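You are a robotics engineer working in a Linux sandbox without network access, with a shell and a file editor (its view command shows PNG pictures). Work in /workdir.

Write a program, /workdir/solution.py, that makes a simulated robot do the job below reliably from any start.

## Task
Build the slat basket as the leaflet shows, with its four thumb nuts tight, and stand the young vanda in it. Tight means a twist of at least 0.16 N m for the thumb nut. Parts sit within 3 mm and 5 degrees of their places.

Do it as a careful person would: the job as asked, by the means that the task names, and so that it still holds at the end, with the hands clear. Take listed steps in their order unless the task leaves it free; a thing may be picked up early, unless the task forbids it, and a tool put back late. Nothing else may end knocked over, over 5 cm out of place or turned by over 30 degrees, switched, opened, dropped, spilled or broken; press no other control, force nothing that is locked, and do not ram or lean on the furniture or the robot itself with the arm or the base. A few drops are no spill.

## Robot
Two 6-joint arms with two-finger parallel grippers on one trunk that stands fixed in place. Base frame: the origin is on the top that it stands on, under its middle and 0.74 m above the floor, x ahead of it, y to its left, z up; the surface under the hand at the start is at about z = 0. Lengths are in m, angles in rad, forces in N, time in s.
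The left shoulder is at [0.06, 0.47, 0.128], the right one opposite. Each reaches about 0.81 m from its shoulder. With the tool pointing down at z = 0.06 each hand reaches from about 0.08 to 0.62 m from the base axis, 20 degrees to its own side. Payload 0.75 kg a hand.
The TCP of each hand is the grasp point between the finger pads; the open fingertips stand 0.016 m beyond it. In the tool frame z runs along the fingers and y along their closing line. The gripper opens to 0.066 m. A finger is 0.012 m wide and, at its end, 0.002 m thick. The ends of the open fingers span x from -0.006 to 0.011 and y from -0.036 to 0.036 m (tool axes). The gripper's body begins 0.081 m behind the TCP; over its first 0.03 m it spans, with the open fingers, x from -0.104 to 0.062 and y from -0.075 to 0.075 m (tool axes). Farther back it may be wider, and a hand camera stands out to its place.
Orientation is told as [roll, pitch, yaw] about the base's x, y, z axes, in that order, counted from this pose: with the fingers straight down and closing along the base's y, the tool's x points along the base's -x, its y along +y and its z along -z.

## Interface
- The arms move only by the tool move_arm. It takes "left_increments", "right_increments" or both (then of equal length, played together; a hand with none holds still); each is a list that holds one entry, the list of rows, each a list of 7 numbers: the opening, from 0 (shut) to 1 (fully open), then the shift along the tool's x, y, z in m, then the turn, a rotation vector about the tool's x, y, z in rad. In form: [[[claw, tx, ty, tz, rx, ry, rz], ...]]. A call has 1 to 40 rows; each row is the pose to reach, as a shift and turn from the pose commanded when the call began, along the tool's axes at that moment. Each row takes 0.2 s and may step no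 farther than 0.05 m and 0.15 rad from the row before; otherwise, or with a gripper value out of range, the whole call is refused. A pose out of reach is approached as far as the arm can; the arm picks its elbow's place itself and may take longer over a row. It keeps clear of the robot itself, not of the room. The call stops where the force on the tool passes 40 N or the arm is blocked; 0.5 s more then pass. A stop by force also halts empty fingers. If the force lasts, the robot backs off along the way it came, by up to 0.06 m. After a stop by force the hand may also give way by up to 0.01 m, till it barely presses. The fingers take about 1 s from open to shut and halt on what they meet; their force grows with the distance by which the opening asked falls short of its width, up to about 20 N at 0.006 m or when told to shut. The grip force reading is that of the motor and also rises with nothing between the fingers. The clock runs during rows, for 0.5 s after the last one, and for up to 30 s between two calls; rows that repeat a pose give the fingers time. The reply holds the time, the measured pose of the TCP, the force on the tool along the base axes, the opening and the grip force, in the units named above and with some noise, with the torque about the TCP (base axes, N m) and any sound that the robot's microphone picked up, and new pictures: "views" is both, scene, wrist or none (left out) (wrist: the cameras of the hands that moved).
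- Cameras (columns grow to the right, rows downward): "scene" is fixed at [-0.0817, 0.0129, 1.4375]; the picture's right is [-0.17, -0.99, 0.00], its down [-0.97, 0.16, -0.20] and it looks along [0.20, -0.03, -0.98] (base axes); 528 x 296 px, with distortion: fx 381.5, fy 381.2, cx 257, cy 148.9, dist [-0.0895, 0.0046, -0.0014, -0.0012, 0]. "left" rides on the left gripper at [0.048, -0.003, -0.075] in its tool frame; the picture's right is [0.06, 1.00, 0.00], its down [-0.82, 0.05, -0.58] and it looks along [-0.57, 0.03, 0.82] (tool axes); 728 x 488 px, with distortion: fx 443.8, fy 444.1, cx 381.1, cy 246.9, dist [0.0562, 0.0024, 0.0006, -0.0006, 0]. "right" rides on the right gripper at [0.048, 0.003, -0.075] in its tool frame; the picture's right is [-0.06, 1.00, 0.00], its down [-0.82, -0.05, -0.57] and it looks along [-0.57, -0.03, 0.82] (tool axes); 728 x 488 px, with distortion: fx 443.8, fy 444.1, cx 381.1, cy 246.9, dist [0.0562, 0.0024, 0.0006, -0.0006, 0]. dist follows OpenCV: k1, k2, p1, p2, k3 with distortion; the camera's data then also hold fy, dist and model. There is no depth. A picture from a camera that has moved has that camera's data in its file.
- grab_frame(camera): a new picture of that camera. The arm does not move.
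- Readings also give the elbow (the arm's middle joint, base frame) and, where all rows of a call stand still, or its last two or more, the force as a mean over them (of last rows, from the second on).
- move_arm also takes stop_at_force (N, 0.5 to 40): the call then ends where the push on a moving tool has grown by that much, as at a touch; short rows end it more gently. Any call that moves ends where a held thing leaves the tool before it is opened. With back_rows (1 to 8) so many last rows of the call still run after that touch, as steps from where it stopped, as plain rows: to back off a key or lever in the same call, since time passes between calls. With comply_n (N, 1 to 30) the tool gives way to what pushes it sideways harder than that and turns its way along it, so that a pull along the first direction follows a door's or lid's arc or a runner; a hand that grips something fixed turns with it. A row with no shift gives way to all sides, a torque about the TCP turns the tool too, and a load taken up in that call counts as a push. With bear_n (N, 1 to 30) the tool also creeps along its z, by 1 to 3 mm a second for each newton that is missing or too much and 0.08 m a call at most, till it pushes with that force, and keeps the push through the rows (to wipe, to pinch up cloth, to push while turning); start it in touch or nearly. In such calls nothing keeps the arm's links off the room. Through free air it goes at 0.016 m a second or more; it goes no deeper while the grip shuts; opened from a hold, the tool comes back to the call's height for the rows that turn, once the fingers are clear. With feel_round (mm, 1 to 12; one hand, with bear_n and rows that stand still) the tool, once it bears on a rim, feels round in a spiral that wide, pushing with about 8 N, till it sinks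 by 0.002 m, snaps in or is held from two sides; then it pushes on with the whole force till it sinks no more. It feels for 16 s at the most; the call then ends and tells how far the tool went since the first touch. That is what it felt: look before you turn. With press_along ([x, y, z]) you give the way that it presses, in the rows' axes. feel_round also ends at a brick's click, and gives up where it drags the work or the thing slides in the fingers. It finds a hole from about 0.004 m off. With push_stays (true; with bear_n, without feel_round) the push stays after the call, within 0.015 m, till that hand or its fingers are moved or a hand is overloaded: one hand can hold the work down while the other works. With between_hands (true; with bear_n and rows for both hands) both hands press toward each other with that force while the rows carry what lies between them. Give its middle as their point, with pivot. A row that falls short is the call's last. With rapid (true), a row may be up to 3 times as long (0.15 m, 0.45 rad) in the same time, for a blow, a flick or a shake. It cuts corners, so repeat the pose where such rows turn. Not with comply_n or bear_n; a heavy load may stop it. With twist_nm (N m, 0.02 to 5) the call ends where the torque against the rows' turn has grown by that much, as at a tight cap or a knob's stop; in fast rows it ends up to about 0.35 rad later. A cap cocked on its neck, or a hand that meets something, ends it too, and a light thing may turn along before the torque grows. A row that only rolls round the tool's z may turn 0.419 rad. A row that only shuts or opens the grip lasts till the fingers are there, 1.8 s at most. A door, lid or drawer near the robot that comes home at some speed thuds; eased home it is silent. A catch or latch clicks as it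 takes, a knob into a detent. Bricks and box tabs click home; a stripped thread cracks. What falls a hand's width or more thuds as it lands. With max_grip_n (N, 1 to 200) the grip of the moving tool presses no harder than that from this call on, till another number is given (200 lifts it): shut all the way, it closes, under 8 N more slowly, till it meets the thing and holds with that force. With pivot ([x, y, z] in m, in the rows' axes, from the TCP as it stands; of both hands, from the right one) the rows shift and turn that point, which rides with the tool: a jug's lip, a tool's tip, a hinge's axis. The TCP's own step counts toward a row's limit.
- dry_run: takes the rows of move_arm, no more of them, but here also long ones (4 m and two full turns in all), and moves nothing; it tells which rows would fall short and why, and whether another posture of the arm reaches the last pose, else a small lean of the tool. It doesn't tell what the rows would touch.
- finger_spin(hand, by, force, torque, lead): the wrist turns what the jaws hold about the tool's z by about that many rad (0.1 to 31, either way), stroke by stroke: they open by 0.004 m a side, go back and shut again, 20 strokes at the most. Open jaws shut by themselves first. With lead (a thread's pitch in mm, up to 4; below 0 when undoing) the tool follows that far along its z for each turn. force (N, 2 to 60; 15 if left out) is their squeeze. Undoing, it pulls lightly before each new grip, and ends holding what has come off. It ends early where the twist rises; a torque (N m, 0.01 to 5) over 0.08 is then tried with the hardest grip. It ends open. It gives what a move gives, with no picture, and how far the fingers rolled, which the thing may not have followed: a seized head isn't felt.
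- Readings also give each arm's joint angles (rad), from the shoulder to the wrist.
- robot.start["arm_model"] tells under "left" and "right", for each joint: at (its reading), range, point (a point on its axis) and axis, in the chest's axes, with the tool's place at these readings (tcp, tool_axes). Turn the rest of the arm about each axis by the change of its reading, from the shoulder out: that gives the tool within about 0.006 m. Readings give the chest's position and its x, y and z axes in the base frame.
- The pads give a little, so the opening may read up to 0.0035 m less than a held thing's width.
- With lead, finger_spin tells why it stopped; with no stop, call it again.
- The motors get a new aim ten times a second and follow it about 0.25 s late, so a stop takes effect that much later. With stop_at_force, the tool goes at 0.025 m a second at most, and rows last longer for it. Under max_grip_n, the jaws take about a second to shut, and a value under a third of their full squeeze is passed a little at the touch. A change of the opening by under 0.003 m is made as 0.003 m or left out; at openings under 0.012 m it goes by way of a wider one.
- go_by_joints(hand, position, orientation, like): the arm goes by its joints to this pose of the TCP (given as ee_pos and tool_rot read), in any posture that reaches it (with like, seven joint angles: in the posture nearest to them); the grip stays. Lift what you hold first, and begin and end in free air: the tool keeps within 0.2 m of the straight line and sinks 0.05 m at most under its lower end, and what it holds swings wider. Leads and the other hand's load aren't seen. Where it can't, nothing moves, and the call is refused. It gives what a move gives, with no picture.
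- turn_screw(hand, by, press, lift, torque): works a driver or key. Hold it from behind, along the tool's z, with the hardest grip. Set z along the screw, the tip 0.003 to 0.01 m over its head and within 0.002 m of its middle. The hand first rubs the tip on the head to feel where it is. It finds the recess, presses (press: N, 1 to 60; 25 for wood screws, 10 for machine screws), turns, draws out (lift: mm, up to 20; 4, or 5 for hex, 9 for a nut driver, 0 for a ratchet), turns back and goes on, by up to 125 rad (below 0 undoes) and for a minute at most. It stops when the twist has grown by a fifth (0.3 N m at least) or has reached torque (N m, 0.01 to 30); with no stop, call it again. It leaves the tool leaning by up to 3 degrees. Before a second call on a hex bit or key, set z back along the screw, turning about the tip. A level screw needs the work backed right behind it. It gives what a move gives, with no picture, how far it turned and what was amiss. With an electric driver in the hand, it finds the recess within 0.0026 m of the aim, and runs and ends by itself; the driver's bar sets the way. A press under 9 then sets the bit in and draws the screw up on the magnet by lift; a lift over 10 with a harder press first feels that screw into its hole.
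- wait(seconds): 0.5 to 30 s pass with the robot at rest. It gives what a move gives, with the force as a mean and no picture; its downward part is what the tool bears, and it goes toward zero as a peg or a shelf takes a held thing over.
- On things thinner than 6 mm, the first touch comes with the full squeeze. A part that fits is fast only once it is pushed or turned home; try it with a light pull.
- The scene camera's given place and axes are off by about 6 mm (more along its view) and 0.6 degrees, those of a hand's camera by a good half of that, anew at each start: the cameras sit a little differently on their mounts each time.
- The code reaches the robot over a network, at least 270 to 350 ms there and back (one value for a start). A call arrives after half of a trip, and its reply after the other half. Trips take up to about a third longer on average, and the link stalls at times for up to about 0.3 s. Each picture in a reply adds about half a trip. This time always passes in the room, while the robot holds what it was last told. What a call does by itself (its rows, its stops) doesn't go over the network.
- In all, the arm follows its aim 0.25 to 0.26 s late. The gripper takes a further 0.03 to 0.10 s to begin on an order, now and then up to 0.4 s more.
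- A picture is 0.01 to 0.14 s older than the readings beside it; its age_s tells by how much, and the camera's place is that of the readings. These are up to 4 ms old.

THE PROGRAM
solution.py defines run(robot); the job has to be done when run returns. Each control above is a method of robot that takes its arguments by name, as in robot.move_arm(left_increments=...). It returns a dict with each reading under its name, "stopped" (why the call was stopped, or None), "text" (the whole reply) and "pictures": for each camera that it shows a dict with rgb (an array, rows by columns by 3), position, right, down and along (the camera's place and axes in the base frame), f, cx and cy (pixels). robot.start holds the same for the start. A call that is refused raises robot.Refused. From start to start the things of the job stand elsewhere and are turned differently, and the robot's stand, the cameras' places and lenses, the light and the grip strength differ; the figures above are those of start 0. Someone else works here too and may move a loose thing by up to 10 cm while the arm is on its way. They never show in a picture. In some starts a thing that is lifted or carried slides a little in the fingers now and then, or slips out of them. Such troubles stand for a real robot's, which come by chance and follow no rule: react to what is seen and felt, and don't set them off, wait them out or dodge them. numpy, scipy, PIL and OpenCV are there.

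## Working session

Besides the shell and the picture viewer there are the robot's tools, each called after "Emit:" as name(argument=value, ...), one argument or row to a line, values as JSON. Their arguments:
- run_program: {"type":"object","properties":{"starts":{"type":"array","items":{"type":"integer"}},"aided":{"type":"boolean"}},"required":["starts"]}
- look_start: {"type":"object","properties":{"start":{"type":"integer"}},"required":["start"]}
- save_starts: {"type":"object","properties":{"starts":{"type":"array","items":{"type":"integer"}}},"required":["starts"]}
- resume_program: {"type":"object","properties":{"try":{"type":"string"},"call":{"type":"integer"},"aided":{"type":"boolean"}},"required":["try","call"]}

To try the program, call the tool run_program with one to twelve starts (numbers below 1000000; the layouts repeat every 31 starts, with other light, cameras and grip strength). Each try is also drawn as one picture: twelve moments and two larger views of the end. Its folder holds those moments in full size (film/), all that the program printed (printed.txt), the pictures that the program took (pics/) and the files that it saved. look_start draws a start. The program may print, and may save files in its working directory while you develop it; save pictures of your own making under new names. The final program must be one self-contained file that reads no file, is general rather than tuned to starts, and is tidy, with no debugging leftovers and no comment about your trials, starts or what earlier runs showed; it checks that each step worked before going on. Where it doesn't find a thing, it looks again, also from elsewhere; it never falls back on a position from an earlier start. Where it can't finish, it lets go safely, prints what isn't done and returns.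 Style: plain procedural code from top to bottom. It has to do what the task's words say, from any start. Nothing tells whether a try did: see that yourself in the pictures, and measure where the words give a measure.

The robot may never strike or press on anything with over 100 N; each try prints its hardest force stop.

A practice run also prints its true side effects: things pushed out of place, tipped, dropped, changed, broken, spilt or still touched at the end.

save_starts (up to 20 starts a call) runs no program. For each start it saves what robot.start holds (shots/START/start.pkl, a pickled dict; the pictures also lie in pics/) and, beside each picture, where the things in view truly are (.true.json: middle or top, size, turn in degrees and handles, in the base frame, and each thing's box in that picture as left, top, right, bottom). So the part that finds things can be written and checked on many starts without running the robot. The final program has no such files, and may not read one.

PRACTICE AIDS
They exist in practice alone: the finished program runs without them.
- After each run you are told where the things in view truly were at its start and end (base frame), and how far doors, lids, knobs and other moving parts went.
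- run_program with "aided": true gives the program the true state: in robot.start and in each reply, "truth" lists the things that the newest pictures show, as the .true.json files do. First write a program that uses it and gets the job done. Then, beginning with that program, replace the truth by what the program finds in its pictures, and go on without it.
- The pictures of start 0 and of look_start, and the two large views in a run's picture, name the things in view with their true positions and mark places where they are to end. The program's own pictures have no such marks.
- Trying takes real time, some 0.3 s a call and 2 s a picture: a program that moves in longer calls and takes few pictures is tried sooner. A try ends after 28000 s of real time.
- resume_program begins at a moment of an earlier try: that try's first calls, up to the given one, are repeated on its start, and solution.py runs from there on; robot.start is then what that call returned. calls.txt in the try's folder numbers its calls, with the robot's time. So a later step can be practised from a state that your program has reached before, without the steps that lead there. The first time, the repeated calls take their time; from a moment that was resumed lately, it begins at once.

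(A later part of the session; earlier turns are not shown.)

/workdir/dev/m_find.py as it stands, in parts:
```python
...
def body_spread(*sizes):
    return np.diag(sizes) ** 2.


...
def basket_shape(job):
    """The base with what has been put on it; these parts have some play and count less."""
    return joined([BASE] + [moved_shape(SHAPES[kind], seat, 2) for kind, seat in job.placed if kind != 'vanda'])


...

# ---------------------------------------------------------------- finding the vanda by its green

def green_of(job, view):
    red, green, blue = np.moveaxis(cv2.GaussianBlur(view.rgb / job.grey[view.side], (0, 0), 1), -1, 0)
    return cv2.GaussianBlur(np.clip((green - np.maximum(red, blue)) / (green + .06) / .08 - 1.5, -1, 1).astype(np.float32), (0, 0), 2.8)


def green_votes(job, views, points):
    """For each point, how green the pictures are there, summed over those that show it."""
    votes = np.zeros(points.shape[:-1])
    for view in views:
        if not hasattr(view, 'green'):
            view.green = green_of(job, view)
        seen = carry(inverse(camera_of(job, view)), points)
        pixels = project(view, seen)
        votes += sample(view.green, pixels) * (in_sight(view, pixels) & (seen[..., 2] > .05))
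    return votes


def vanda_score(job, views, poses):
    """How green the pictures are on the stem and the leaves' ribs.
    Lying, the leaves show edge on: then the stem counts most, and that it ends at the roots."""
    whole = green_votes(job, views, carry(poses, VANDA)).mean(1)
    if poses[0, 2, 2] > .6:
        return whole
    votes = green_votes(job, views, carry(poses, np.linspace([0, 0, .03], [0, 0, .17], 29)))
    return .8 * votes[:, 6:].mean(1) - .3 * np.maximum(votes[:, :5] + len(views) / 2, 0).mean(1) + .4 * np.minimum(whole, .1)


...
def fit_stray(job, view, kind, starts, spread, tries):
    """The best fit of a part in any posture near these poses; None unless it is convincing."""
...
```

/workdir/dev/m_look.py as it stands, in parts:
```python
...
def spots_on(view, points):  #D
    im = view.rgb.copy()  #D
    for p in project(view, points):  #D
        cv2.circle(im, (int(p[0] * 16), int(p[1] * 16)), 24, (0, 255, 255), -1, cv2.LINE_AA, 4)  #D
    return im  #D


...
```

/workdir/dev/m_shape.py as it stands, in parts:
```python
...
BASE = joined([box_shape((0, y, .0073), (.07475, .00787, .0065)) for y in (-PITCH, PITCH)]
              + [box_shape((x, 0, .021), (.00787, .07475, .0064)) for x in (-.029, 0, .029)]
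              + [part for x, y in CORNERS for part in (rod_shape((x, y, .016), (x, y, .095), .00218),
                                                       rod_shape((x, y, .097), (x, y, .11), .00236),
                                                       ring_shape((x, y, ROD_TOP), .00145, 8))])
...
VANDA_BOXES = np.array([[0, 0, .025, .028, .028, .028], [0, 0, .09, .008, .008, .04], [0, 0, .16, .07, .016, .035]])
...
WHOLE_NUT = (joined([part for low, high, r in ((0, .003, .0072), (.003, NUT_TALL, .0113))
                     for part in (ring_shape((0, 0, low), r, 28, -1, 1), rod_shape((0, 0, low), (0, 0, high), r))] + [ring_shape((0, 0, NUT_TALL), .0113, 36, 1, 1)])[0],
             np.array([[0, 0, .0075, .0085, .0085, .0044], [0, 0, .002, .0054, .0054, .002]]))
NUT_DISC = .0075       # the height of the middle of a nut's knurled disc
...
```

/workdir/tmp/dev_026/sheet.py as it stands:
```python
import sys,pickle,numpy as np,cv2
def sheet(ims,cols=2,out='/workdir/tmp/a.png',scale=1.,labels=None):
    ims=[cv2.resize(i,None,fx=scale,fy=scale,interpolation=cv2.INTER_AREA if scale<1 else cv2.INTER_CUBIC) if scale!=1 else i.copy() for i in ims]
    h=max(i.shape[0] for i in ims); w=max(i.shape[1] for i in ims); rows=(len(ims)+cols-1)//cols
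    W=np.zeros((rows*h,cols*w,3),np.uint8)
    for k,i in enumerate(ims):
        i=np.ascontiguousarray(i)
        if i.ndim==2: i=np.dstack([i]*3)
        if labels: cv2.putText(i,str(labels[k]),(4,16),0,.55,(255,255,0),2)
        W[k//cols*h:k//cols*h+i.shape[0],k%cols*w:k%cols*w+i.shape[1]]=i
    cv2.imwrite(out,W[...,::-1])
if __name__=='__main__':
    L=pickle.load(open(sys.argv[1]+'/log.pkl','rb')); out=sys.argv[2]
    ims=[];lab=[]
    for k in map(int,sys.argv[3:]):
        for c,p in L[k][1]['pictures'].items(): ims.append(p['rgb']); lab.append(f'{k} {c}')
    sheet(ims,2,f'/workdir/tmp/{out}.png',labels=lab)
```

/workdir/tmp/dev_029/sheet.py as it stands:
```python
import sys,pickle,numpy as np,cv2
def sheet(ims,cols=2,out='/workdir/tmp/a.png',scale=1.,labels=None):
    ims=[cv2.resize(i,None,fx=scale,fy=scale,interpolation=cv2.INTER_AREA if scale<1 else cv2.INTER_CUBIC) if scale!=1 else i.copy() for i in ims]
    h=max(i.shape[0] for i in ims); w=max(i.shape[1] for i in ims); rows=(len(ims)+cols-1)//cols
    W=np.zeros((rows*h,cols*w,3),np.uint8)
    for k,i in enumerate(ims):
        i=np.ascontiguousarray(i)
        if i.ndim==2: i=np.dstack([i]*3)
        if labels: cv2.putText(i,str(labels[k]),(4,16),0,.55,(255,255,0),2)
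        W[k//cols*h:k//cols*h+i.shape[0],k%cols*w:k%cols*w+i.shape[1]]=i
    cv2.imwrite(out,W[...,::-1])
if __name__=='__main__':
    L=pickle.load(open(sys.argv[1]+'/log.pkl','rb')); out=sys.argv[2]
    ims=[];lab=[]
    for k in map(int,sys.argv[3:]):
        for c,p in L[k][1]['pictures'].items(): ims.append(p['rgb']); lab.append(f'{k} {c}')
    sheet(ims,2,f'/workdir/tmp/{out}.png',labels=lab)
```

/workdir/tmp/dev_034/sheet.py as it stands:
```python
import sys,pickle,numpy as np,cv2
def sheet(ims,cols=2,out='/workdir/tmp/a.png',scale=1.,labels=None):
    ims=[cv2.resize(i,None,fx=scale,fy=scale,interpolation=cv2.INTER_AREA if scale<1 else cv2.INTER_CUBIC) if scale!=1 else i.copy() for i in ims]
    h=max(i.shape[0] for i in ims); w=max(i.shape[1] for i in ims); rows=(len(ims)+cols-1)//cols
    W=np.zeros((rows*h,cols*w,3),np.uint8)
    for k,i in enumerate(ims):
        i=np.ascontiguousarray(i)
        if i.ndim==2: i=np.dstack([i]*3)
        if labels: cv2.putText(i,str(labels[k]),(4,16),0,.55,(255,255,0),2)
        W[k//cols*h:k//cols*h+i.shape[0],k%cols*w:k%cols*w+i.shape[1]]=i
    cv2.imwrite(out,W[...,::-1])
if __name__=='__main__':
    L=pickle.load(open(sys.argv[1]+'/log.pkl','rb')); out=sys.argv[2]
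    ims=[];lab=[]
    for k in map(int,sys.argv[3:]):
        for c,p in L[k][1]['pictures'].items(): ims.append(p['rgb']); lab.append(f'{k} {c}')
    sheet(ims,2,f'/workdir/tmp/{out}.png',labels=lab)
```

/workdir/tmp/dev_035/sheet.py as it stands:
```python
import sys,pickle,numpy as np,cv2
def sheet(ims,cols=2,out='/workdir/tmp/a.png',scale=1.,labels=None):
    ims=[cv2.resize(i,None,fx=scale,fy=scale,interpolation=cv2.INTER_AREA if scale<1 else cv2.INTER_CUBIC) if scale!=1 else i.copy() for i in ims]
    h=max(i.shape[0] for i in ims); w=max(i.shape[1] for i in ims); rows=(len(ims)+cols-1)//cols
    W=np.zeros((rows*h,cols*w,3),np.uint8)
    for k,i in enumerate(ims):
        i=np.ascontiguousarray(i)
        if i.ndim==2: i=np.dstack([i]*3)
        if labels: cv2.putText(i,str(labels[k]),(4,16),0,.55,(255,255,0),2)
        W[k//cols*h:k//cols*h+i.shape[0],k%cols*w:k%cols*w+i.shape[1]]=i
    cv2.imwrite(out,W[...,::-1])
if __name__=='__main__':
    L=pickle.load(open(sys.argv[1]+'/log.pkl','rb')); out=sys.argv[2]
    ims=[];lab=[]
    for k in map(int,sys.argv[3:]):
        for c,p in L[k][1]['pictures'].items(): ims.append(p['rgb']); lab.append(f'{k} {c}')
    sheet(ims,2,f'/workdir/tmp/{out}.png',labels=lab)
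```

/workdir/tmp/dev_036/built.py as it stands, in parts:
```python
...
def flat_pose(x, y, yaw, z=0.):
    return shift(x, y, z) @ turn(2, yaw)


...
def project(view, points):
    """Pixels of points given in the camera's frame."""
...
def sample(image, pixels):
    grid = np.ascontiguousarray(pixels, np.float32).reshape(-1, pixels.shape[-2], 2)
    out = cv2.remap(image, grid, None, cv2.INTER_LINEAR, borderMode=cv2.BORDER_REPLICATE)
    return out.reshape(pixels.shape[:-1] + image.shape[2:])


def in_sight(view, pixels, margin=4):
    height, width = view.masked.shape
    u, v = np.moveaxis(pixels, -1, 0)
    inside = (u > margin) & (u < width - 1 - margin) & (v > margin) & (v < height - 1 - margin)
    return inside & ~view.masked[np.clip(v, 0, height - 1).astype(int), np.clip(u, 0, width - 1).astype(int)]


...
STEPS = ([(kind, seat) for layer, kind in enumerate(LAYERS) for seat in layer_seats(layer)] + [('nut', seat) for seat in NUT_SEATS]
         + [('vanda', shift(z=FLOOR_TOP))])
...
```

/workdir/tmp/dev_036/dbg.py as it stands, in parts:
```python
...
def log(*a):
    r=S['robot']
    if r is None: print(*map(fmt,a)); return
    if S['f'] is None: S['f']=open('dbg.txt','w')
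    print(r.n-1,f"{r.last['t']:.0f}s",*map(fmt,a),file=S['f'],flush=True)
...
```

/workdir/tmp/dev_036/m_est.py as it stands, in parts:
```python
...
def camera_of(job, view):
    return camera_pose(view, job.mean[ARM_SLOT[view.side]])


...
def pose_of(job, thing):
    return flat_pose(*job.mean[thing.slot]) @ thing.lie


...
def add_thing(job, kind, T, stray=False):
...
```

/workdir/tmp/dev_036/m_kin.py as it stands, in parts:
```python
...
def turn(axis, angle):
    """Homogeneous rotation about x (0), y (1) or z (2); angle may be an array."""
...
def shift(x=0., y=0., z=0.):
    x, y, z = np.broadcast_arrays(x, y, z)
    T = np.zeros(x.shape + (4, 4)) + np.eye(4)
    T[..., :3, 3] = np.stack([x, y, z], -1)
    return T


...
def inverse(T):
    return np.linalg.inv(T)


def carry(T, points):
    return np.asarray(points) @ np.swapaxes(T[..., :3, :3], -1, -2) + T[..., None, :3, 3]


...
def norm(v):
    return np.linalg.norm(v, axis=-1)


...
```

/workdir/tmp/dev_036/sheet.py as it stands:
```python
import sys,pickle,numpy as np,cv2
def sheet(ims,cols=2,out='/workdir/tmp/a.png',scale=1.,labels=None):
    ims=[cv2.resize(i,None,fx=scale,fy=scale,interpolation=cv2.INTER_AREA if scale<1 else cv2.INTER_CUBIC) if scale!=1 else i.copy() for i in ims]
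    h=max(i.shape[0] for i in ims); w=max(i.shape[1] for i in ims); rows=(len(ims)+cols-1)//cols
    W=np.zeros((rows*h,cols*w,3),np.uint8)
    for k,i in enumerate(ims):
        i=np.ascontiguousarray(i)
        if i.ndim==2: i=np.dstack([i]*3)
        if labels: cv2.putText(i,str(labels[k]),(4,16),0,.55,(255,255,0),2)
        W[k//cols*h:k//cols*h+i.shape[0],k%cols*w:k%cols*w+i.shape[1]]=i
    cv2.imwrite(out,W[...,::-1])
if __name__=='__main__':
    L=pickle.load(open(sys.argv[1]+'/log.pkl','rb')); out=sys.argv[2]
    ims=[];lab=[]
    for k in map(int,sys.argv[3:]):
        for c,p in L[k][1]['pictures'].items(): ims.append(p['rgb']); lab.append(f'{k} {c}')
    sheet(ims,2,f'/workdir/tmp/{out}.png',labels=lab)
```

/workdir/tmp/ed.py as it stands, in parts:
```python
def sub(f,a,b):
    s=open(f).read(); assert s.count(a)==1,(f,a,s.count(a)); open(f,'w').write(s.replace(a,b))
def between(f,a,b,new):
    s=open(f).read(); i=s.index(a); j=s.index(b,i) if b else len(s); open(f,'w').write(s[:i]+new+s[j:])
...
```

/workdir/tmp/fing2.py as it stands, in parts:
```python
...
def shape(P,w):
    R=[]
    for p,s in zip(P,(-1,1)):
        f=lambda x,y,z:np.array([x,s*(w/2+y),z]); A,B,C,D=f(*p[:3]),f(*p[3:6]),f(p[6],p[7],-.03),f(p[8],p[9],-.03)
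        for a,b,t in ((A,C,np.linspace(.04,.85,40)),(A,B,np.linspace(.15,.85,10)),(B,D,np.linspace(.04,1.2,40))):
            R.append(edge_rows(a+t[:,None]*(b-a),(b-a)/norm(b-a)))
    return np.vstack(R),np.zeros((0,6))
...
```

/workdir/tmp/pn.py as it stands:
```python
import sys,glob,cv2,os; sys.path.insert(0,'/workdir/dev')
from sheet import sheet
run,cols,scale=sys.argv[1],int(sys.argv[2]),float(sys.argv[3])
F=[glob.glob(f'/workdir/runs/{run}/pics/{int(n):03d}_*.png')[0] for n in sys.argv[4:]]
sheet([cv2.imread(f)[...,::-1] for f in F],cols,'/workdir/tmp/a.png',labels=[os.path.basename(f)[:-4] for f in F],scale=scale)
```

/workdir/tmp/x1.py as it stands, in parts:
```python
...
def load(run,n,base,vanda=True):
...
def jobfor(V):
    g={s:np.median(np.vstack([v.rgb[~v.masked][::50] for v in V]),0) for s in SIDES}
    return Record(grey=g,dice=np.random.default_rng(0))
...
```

View /workdir/tmp/a.png

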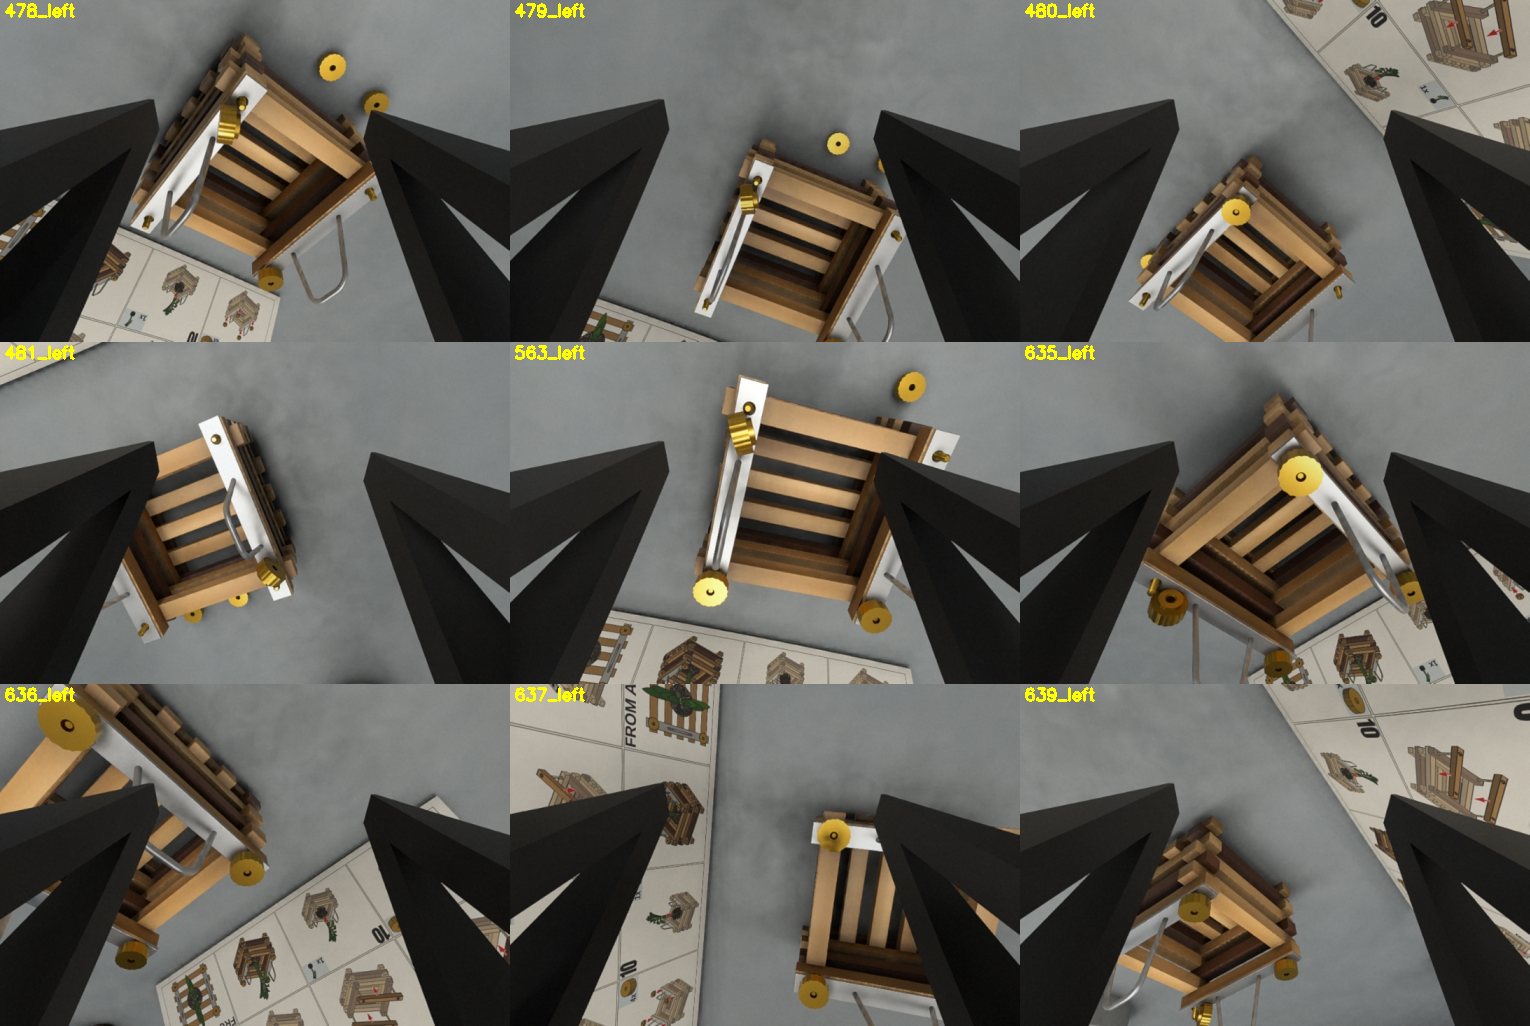

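```bash
cd /workdir; sed -n 468,482p runs/036_start159/calls.txt | cut -c1-200; python3 tmp/pn.py 036_start159 2 0.8 467 468 473 474; grep -h "LOST" runs/0[23]*/log*.txt runs/0[23]*/*.txt 2>/dev/null | sort -u | cut -c1-150 | head -60; ls runs/034_start58
```

```text
468 1222.7 s move_arm
469 1224.8 s move_arm
470 1232.6 s move_arm
471 1234.7 s move_arm
472 1243.1 s move_arm
473 1245.2 s move_arm
474 1253.3 s move_arm
475 1255.4 s move_arm
476 1257.5 s move_arm
477 1266.0 s move_arm
478 1268.2 s move_arm
479 1270.3 s move_arm
480 1278.3 s move_arm
481 1280.4 s move_arm
482 1288.8 s move_arm
147 423s LOST pale 0.00 [309.3 125.5 171. ]
193 540s LOST pale 0.00 [236.7 -94.3  60.4]
217 565s LOST pale 0.00 [ 83.5 180.4  67.2]
238 611s LOST strap 0.00 [240.9 447.9  63.4]
256 630s LOST pale 0.00 [152.9  41.4 129.2]
293 761s LOST strap 0.00 [ 337.9 -172.1  118.4]
295 769s LOST pale 0.00 [478.7 -58.7  57.8]
304 746s LOST strap 0.80 [ 576.5 -434.    60.4]
320 810s LOST strap 1.10 [252.  282.5  56.4]
35 140s LOST dark 0.00 [ 368.8 -154.8  238.8]
366 934s LOST strap 0.00 [351.5 135.4 118.3]
37 145s LOST pale 0.00 [474.9   2.2  56.6]
503 1276s LOST nut 0.00 [142.1 357.9  59.7]
522 1402s LOST nut 0.00 [243.7 -16.   61. ]
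525 1323s LOST nut 0.00 [271.5 103.9 150.2]
60 231s LOST dark 0.00 [360.5 171.6 155.8]
72 255s LOST dark 0.00 [397.6 109.1  57.1]
74 279s LOST dark 0.00 [435.5 147.2 126.9]
98 309s LOST pale 0.00 [ 287.9 -158.8   65.3]
calls.txt
dbg.txt
dbg_0005_base.jpg
dbg_0006_base.jpg
dbg_0007_base.jpg
dbg_0008_base.jpg
dbg_0011_base.jpg
dbg_0012_base.jpg
dbg_0013_base.jpg
dbg_0030_vanda0.jpg
dbg_0030_vanda1.jpg
dbg_0030_vanda2.jpg
dbg_0037_held.jpg
dbg_0038_basket.jpg
dbg_0038_held.jpg
dbg_0050_basket.jpg
dbg_0050_held.jpg
dbg_0054_basket.jpg
dbg_0054_verify.jpg
dbg_0061_held.jpg
dbg_0062_basket.jpg
dbg_0062_held.jpg
dbg_0068_basket.jpg
dbg_0068_held.jpg
dbg_0072_basket.jpg
dbg_0072_verify.jpg
dbg_0078_held.jpg
dbg_0079_basket.jpg
dbg_0079_held.jpg
dbg_0083_basket.jpg
dbg_0083_held.jpg
dbg_0087_basket.jpg
dbg_0087_verify.jpg
dbg_0094_held.jpg
dbg_0095_basket.jpg
dbg_0095_held.jpg
dbg_0106_basket.jpg
dbg_0106_held.jpg
dbg_0110_basket.jpg
dbg_0110_verify.jpg
dbg_0116_held.jpg
dbg_0117_basket.jpg
dbg_0117_held.jpg
dbg_0129_basket.jpg
dbg_0129_held.jpg
dbg_0133_basket.jpg
dbg_0133_verify.jpg
dbg_0140_held.jpg
dbg_0141_basket.jpg
dbg_0141_held.jpg
dbg_0143_basket.jpg
dbg_0143_held.jpg
dbg_0147_basket.jpg
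dbg_0147_verify.jpg
dbg_0153_held.jpg
dbg_0154_basket.jpg
dbg_0154_held.jpg
dbg_0158_basket.jpg
dbg_0158_held.jpg
dbg_0162_basket.jpg
dbg_0162_verify.jpg
dbg_0169_held.jpg
dbg_0170_basket.jpg
dbg_0170_held.jpg
dbg_0175_basket.jpg
dbg_0175_held.jpg
dbg_0179_basket.jpg
dbg_0179_verify.jpg
dbg_0185_held.jpg
dbg_0186_basket.jpg
dbg_0186_held.jpg
dbg_0198_basket.jpg
dbg_0198_held.jpg
dbg_0202_basket.jpg
dbg_0202_verify.jpg
dbg_0209_held.jpg
dbg_0210_basket.jpg
dbg_0210_held.jpg
dbg_0222_basket.jpg
dbg_0222_held.jpg
dbg_0226_basket.jpg
dbg_0226_verify.jpg
dbg_0233_held.jpg
dbg_0235_basket.jpg
dbg_0235_held.jpg
dbg_0248_basket.jpg
dbg_0248_held.jpg
dbg_0250_basket.jpg
dbg_0250_held.jpg
dbg_0253_basket.jpg
dbg_0253_held.jpg
dbg_0257_basket.jpg
dbg_0257_verify.jpg
dbg_0263_held.jpg
dbg_0264_basket.jpg
dbg_0264_held.jpg
dbg_0269_basket.jpg
dbg_0269_held.jpg
dbg_0273_basket.jpg
dbg_0273_verify.jpg
dbg_0275_basket.jpg
dbg_0284_basket.jpg
dbg_0291_held.jpg
dbg_0292_basket.jpg
dbg_0292_held.jpg
dbg_0301_basket.jpg
dbg_0301_held.jpg
dbg_0305_basket.jpg
dbg_0305_verify.jpg
dbg_0313_held.jpg
dbg_0314_basket.jpg
dbg_0314_held.jpg
dbg_0318_basket.jpg
dbg_0318_held.jpg
dbg_0322_basket.jpg
dbg_0322_verify.jpg
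dbg_0328_held.jpg
dbg_0329_basket.jpg
dbg_0329_held.jpg
dbg_0334_basket.jpg
dbg_0334_held.jpg
dbg_0391_basket.jpg
dbg_0391_verify.jpg
dbg_0398_held.jpg
dbg_0399_basket.jpg
dbg_0399_held.jpg
dbg_0412_basket.jpg
dbg_0412_held.jpg
dbg_0465_basket.jpg
dbg_0465_verify.jpg
dbg_0472_held.jpg
dbg_0473_basket.jpg
dbg_0473_held.jpg
dbg_0482_basket.jpg
dbg_0482_held.jpg
dbg_0528_basket.jpg
dbg_0528_verify.jpg
dbg_0534_held.jpg
dbg_0535_held.jpg
dbg_0547_held.jpg
dbg_0548_basket.jpg
dbg_0548_held.jpg
dbg_0554_basket.jpg
dbg_0554_held.jpg
dbg_0599_basket.jpg
dbg_0599_verify.jpg
dbg_0602_vanda0.jpg
dbg_0602_vanda1.jpg
dbg_0602_vanda2.jpg
dbg_0603_vandacheck.jpg
dbg_0618_vanda0.jpg
dbg_0618_vanda1.jpg
dbg_0618_vanda2.jpg
dbg_0620_vandacheck.jpg
dbg_0633_basket.jpg
dbg_0634_basket.jpg
dbg_0635_basket.jpg
dbg_0635_vanda0.jpg
dbg_0635_vanda1.jpg
dbg_0635_vanda2.jpg
dbg_0637_vandacheck.jpg
dbg_0648_basket.jpg
dbg_0649_basket.jpg
dbg_0650_basket.jpg
dbg_0650_vanda0.jpg
dbg_0650_vanda1.jpg
dbg_0650_vanda2.jpg
film
film.png
job_0030_p0.pkl
job_0054_p1.pkl
job_0072_p2.pkl
job_0087_p3.pkl
job_0110_p4.pkl
job_0133_p5.pkl
job_0147_p6.pkl
job_0162_p7.pkl
job_0179_p8.pkl
job_0202_p9.pkl
job_0226_p10.pkl
job_0257_p11.pkl
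job_0273_p12.pkl
job_0305_p13.pkl
job_0322_p14.pkl
job_0391_p15.pkl
job_0465_p16.pkl
job_0528_p17.pkl
job_0599_p18.pkl
job_0650_p19.pkl
log.pkl
pics
printed.txt
solution.py
```

View /workdir/tmp/a.png

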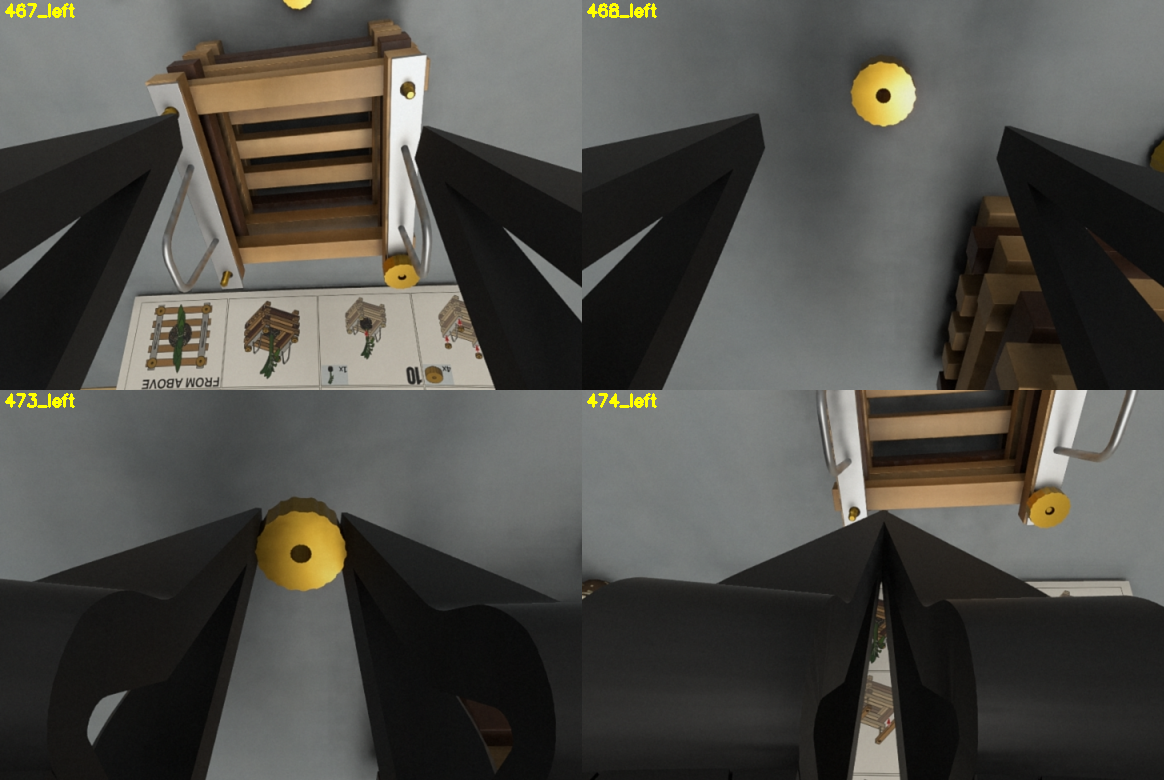

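```bash
cd /workdir; cat > tmp/x5.py <<'E'
import sys; sys.path.insert(0,'/workdir/tmp')
from x1 import *
import x1
x1.SHAPE=basket_shape(Record(placed=STEPS[:14]))
x1.VANDA_BOXES=VANDA_BOXES*0
run='036_start159'; base=flat_pose(.306,.0846,0.)
V=[load(run,n,base) for n in (478,479,480,481,563,635,636,637,639)]
print([round(v.support,2) for v in V])
job=jobfor(V); print(job.grey)
pickle.dump((job,V),open('/workdir/tmp/v159.pkl','wb'))
ims=[]
for v in V[:6]:
    r,g,b=np.moveaxis(cv2.GaussianBlur(v.rgb/job.grey[v.side],(0,0),1),-1,0)
    a=np.clip((g-b)/(g+.03),0,1); h=np.clip((g-b)/(r-b+.06),0,1)
    ims+=[v.rgb,cv2.applyColorMap((a*255).astype(np.uint8),cv2.COLORMAP_JET)[...,::-1],cv2.applyColorMap((h*255).astype(np.uint8),cv2.COLORMAP_JET)[...,::-1]]
sheet([np.ascontiguousarray(i) for i in ims],6,scale=.42)
E
python3 tmp/x5.py
```

```text
[np.float64(0.74), np.float64(0.82), np.float64(0.8), np.float64(0.77), np.float64(0.77), np.float64(0.76), np.float64(0.66), np.float64(0.72), np.float64(0.71)]
{'left': array([126., 128., 124.]), 'right': array([126., 128., 124.])}
```

View /workdir/tmp/a.png

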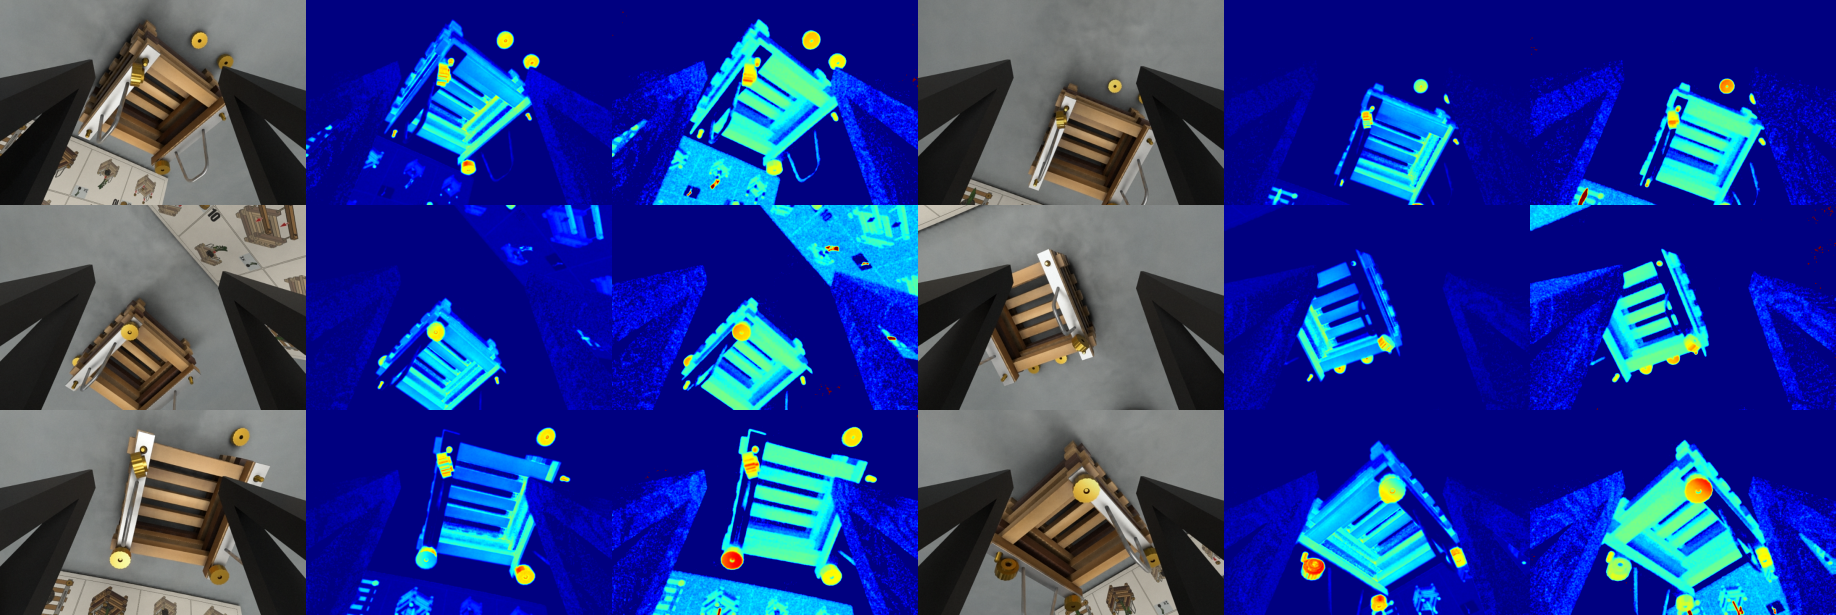

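```bash
cd /workdir; grep -n "green_votes\|green_of\|\.green" dev/m_*.py tmp/x1.py | cut -c1-120; cat > tmp/e2.py <<'E'
import sys; sys.path.insert(0,'/workdir/tmp')
from ed import *
between(F,"# ---------------------------------------------------------------- finding the vanda by its green","def vanda_score",'''# ---------------------------------------------------------------- finding the vanda by its green

def tint_of(job, view, tint):
    """From -1 to 1, how far each pixel has the leaves' green or the nuts' brass."""
    red, green, blue = np.moveaxis(cv2.GaussianBlur(view.rgb / job.grey[view.side], (0, 0), 1), -1, 0)
    if tint == 'green':
        amount = (green - np.maximum(red, blue)) / (green + .06) / .08 - 1.5
    else:
        amount = (green - blue) / (np.abs(red - blue) + .06) / .04 - 13.3
    return cv2.GaussianBlur(np.clip(amount, -1, 1).astype(np.float32), (0, 0), 2.8)


def tint_votes(job, views, points, tint='green'):
    """For each point, how far the pictures have that tint there, summed over those that show it."""
    votes = np.zeros(points.shape[:-1])
    for view in views:
        if tint not in vars(view):
            vars(view)[tint] = tint_of(job, view, tint)
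        seen = carry(inverse(camera_of(job, view)), points)
        pixels = project(view, seen)
        votes += sample(vars(view)[tint], pixels) * (in_sight(view, pixels) & (seen[..., 2] > .05))
    return votes


''')
for f in (F,P):
    s=open(f).read(); open(f,'w').write(s.replace('green_votes','tint_votes'))
open(F,'a').write('''

def meet_high_nut(job, views):
    """Enters a loose nut that these pictures show on or in the basket, in the posture that most of them agree on."""
    spots, found = np.mgrid[-.081:.082:.003, -.075:.076:.003, .034:.122:.003].reshape(3, -1).T, []
    for kind, seat in job.placed:
        spots = spots[(norm(spots - seat[:3, 3] - [0, 0, NUT_DISC]) > .02) | (kind != 'nut')]
    spots = carry(pose_of(job, job.base), spots)
    votes = tint_votes(job, views, spots[:, None] + .006 * np.vstack([np.eye(3), -np.eye(3)]), 'brass').mean(1)
    log('brass', votes.max(), carry(inverse(pose_of(job, job.base)), spots[np.argmax(votes)][None])[0] * 1000, len(views))  #D
    postures = np.vstack([turn(1, [0, np.pi]), turn(2, np.arange(8) * np.pi / 4) @ turn(1, np.pi / 2)]) @ shift(z=-NUT_DISC)
    for T in shift(*spots[np.argmax(votes)]) @ postures if votes.max() > .4 * len(views) else ():
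        fits = [(view, fit_stray(job, view, 'nut', [T], body_spread(.002, .002, .002, .12, .12, .01), 5)) for view in views]
        fits = [(fit.support, camera_of(job, view) @ fit.T) for view, fit in fits if fit]
        found += [(sum(support for support, _ in fits), max(fits, key=lambda item: item[0])[1])] if fits else []
        log('  posture', T[:3, 2] * 100, [round(s, 2) for s, _ in fits], [np.round(x[:3, 2], 1) for _, x in fits])  #D
    if found:
        add_thing(job, 'nut', max(found, key=lambda item: item[0])[1], stray=True)
''')
E
cp -r dev tmp/dev_037a; python3 tmp/e2.py; sed -n '/^def add_thing/,/^def drop_thing/p' dev/m_est.py; grep -n "class Record\|^Record" -A3 dev/m_kin.py
cat > tmp/x6.py <<'E'
import sys,time; sys.path.insert(0,'/workdir/tmp')
from x1 import *
job,V=pickle.load(open('/workdir/tmp/v159.pkl','rb'))
m_find.pose_of=lambda job,t: np.eye(4)
got=[]
m_find.add_thing=lambda job,kind,T,stray: got.append(T)
m_find.log=lambda *a: a[0].startswith('   stray') or print('   ',*[np.round(x,2) if isinstance(x,(np.ndarray,float)) else x for x in a])
job.base=None; ims=[]
for S,nuts in (((0,1,2,3),[14]),((0,3,4),[14,15]),((5,6,7,8),[14,15,16])):
    job.placed=STEPS[:14]+[STEPS[k] for k in nuts]
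    t=time.time(); got.clear(); meet_high_nut(job,[V[k] for k in S]); print(time.time()-t)
    for T in got:
        print((T@[0,0,NUT_DISC,1])[:3]*1000,T[:3,2])
        for k in S:
            im=spots_on(V[k],carry(inverse(V[k].camera)@T,WHOLE_NUT[0][::2,:3])); c=project(V[k],carry(inverse(V[k].camera)@T,np.zeros((1,3))))[0].astype(int)
            ims.append(cv2.resize(cv2.getRectSubPix(im,(100,100),(float(c[0]),float(c[1]))),None,fx=3,fy=3))
print([s[:2,3] for _,s in STEPS[14:18]])
sheet(ims,4,scale=1)
E
python3 tmp/x6.py
```

```text
dev/m_find.py:266:def green_of(job, view):
dev/m_find.py:271:def green_votes(job, views, points):
dev/m_find.py:276:            view.green = green_of(job, view)
dev/m_find.py:279:        votes += sample(view.green, pixels) * (in_sight(view, pixels) & (seen[..., 2] > .05))
dev/m_find.py:286:    whole = green_votes(job, views, carry(poses, VANDA)).mean(1)
dev/m_find.py:289:    votes = green_votes(job, views, carry(poses, np.linspace([0, 0, .03], [0, 0, .17], 29)))
dev/m_find.py:330:    low, yaws = green_votes(job, views, np.dstack([x, y, .02 + 0 * x])), np.radians(np.arange(0, 360, 
dev/m_find.py:331:    stem = np.mean([green_votes(job, views, np.dstack([x, y, z + 0 * x])) for z in np.linspace(.062, .
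dev/m_part.py:198:        green = green_votes(job, [view], carry(pose_of(job, thing), VANDA))
def add_thing(job, kind, T, stray=False):
    taken = [thing.slot.start for thing in job.things]
    first = next(k for k in range(32, len(job.mean), 3) if k not in taken)
    job.things.append(Record(kind=kind, slot=slice(first, first + 3), stray=stray, seen=0, missed=0, tries=0))
    job.things[-1].name, job.names = job.names, job.names + 1  #D
    put_thing(job, job.things[-1], T)
    return job.things[-1]


def among(thing, things):
    return any(thing is other for other in things)


def drop_thing(job, thing):Traceback (most recent call last):
  File "/workdir/tmp/x6.py", line 11, in <module>
    t=time.time(); got.clear(); meet_high_nut(job,[V[k] for k in S]); print(time.time()-t)
                                ~~~~~~~~~~~~~^^^^^^^^^^^^^^^^^^^^^^^
  File "/workdir/dev/m_find.py", line 407, in meet_high_nut
    votes = tint_votes(job, views, spots[:, None] + .006 * np.vstack([np.eye(3), -np.eye(3)]), 'brass').mean(1)
            ~~~~~~~~~~^^^^^^^^^^^^^^^^^^^^^^^^^^^^^^^^^^^^^^^^^^^^^^^^^^^^^^^^^^^^^^^^^^^^^^^^^^^^^^^^^
  File "/workdir/dev/m_find.py", line 284, in tint_votes
    votes += sample(vars(view)[tint], pixels) * (in_sight(view, pixels) & (seen[..., 2] > .05))
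             ~~~~~~^^^^^^^^^^^^^^^^^^^^^^^^^^
  File "/workdir/dev/m_edge.py", line 78, in sample
    out = cv2.remap(image, grid, None, cv2.INTER_LINEAR, borderMode=cv2.BORDER_REPLICATE)
cv2.error: OpenCV(4.12.0) /io/opencv/modules/imgproc/src/imgwarp.cpp:1713: error: (-215:Assertion failed) dst.cols < SHRT_MAX && dst.rows < SHRT_MAX && src.cols < SHRT_MAX && src.rows < SHRT_MAX in function 'remap'
```

```bash
cd /workdir; sed -n 70,84p dev/m_edge.py; python3 - <<'E'
import sys; sys.path.insert(0,'/workdir/tmp')
from ed import *
sub(F,"np.mgrid[-.081:.082:.003, -.075:.076:.003, .034:.122:.003]","np.mgrid[-.08:.081:.004, -.072:.073:.004, .036:.117:.004]")
E
python3 tmp/x6.py
```

```text
def on_plane(camera, rays, z):
    way = rays @ camera[:3, :3].T
    return camera[:3, 3] + way * ((z - camera[2, 3]) / np.minimum(way[..., 2:], -1e-3))


def sample(image, pixels):
    grid = np.ascontiguousarray(pixels, np.float32).reshape(-1, pixels.shape[-2], 2)
    out = cv2.remap(image, grid, None, cv2.INTER_LINEAR, borderMode=cv2.BORDER_REPLICATE)
    return out.reshape(pixels.shape[:-1] + image.shape[2:])


def in_sight(view, pixels, margin=4):
    height, width = view.masked.shape
    u, v = np.moveaxis(pixels, -1, 0)
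    brass 2.47 [-48. -60. 116.] 4
      posture [  0.   0. 100.] [np.float64(0.72)] [array([ 0.3, -0.2,  0.9])]
      posture [   0.    0. -100.] [] []
      posture [100.   0.   0.] [] []
      posture [70.7 70.7  0. ] [] []
      posture [  0. 100.   0.] [] []
      posture [-70.7  70.7   0. ] [] []
      posture [-100.    0.    0.] [] []
      posture [-70.7 -70.7   0. ] [] []
      posture [  -0. -100.    0.] [np.float64(0.9)] [array([ 0.4, -0.9,  0. ])]
      posture [ 70.7 -70.7   0. ] [np.float64(0.94), np.float64(0.87), np.float64(0.9)] [array([ 0.5, -0.9,  0. ]), array([ 0.5, -0.9,  0.1]), array([ 0.4, -0.9,  0. ])]
1.5862281322479248
[-47.3 -62.3 113.9] [ 0.5 -0.9  0. ]
    brass 2.45 [-48. -60. 116.] 3
      posture [  0.   0. 100.] [np.float64(0.72)] [array([ 0.3, -0.2,  0.9])]
      posture [   0.    0. -100.] [] []
      posture [100.   0.   0.] [] []
      posture [70.7 70.7  0. ] [] []
      posture [  0. 100.   0.] [] []
      posture [-70.7  70.7   0. ] [np.float64(0.78)] [array([-0.4,  0.9, -0. ])]
      posture [-100.    0.    0.] [] []
      posture [-70.7 -70.7   0. ] [] []
      posture [  -0. -100.    0.] [np.float64(0.9)] [array([ 0.4, -0.9,  0. ])]
      posture [ 70.7 -70.7   0. ] [np.float64(0.94), np.float64(0.9), np.float64(1.0)] [array([ 0.5, -0.9,  0. ]), array([ 0.4, -0.9,  0. ]), array([ 0.4, -0.9,  0. ])]
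1.4482958316802979
[-46.3 -61.7 114.2] [ 0.4 -0.9  0. ]
    brass 1.58 [-56.  52.  88.] 4
0.10503506660461426
[array([0.1, 0.1]), array([ 0.1, -0.1]), array([-0.1,  0.1]), array([-0.1, -0.1])]
```

View /workdir/tmp/a.png

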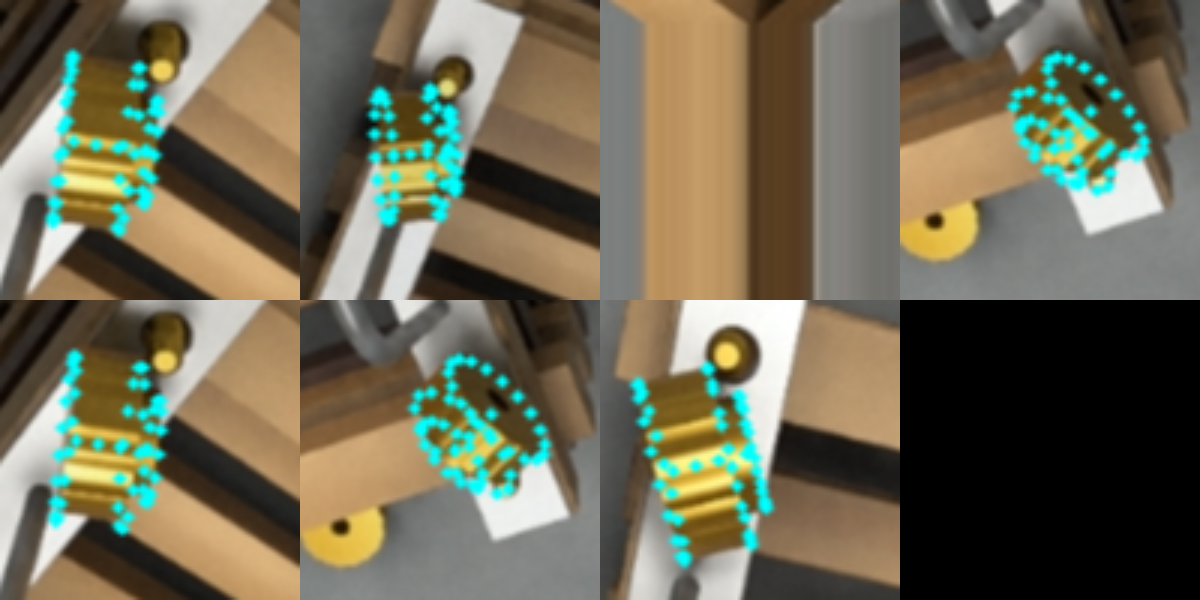

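```bash
cd /workdir; cat > tmp/x7.py <<'E'
import sys,time; sys.path.insert(0,'/workdir/tmp')
from x1 import *
job,V=pickle.load(open('/workdir/tmp/v159.pkl','rb'))
ims=[]
for v in V:
    im=spots_on(v,carry(inverse(v.camera),np.vstack([BASE[0][::6,:3],[[-.047,-.062,.114]]*1+np.random.normal(0,.001,(30,3))]))); ims.append(im)
    print(v.n,v.camera[:3,3].round(3))
sheet(ims,3,scale=.6)
E
python3 tmp/x7.py
```

```text
478 [-0.1 -0.1  0.3]
479 [-0.1 -0.1  0.3]
480 [0.2 0.1 0.3]
481 [ 0.  -0.1  0.3]
563 [-0.1 -0.1  0.3]
635 [-0.1  0.1  0.3]
636 [-0.   0.1  0.3]
637 [ 0.1 -0.1  0.3]
639 [0.2 0.2 0.3]
```

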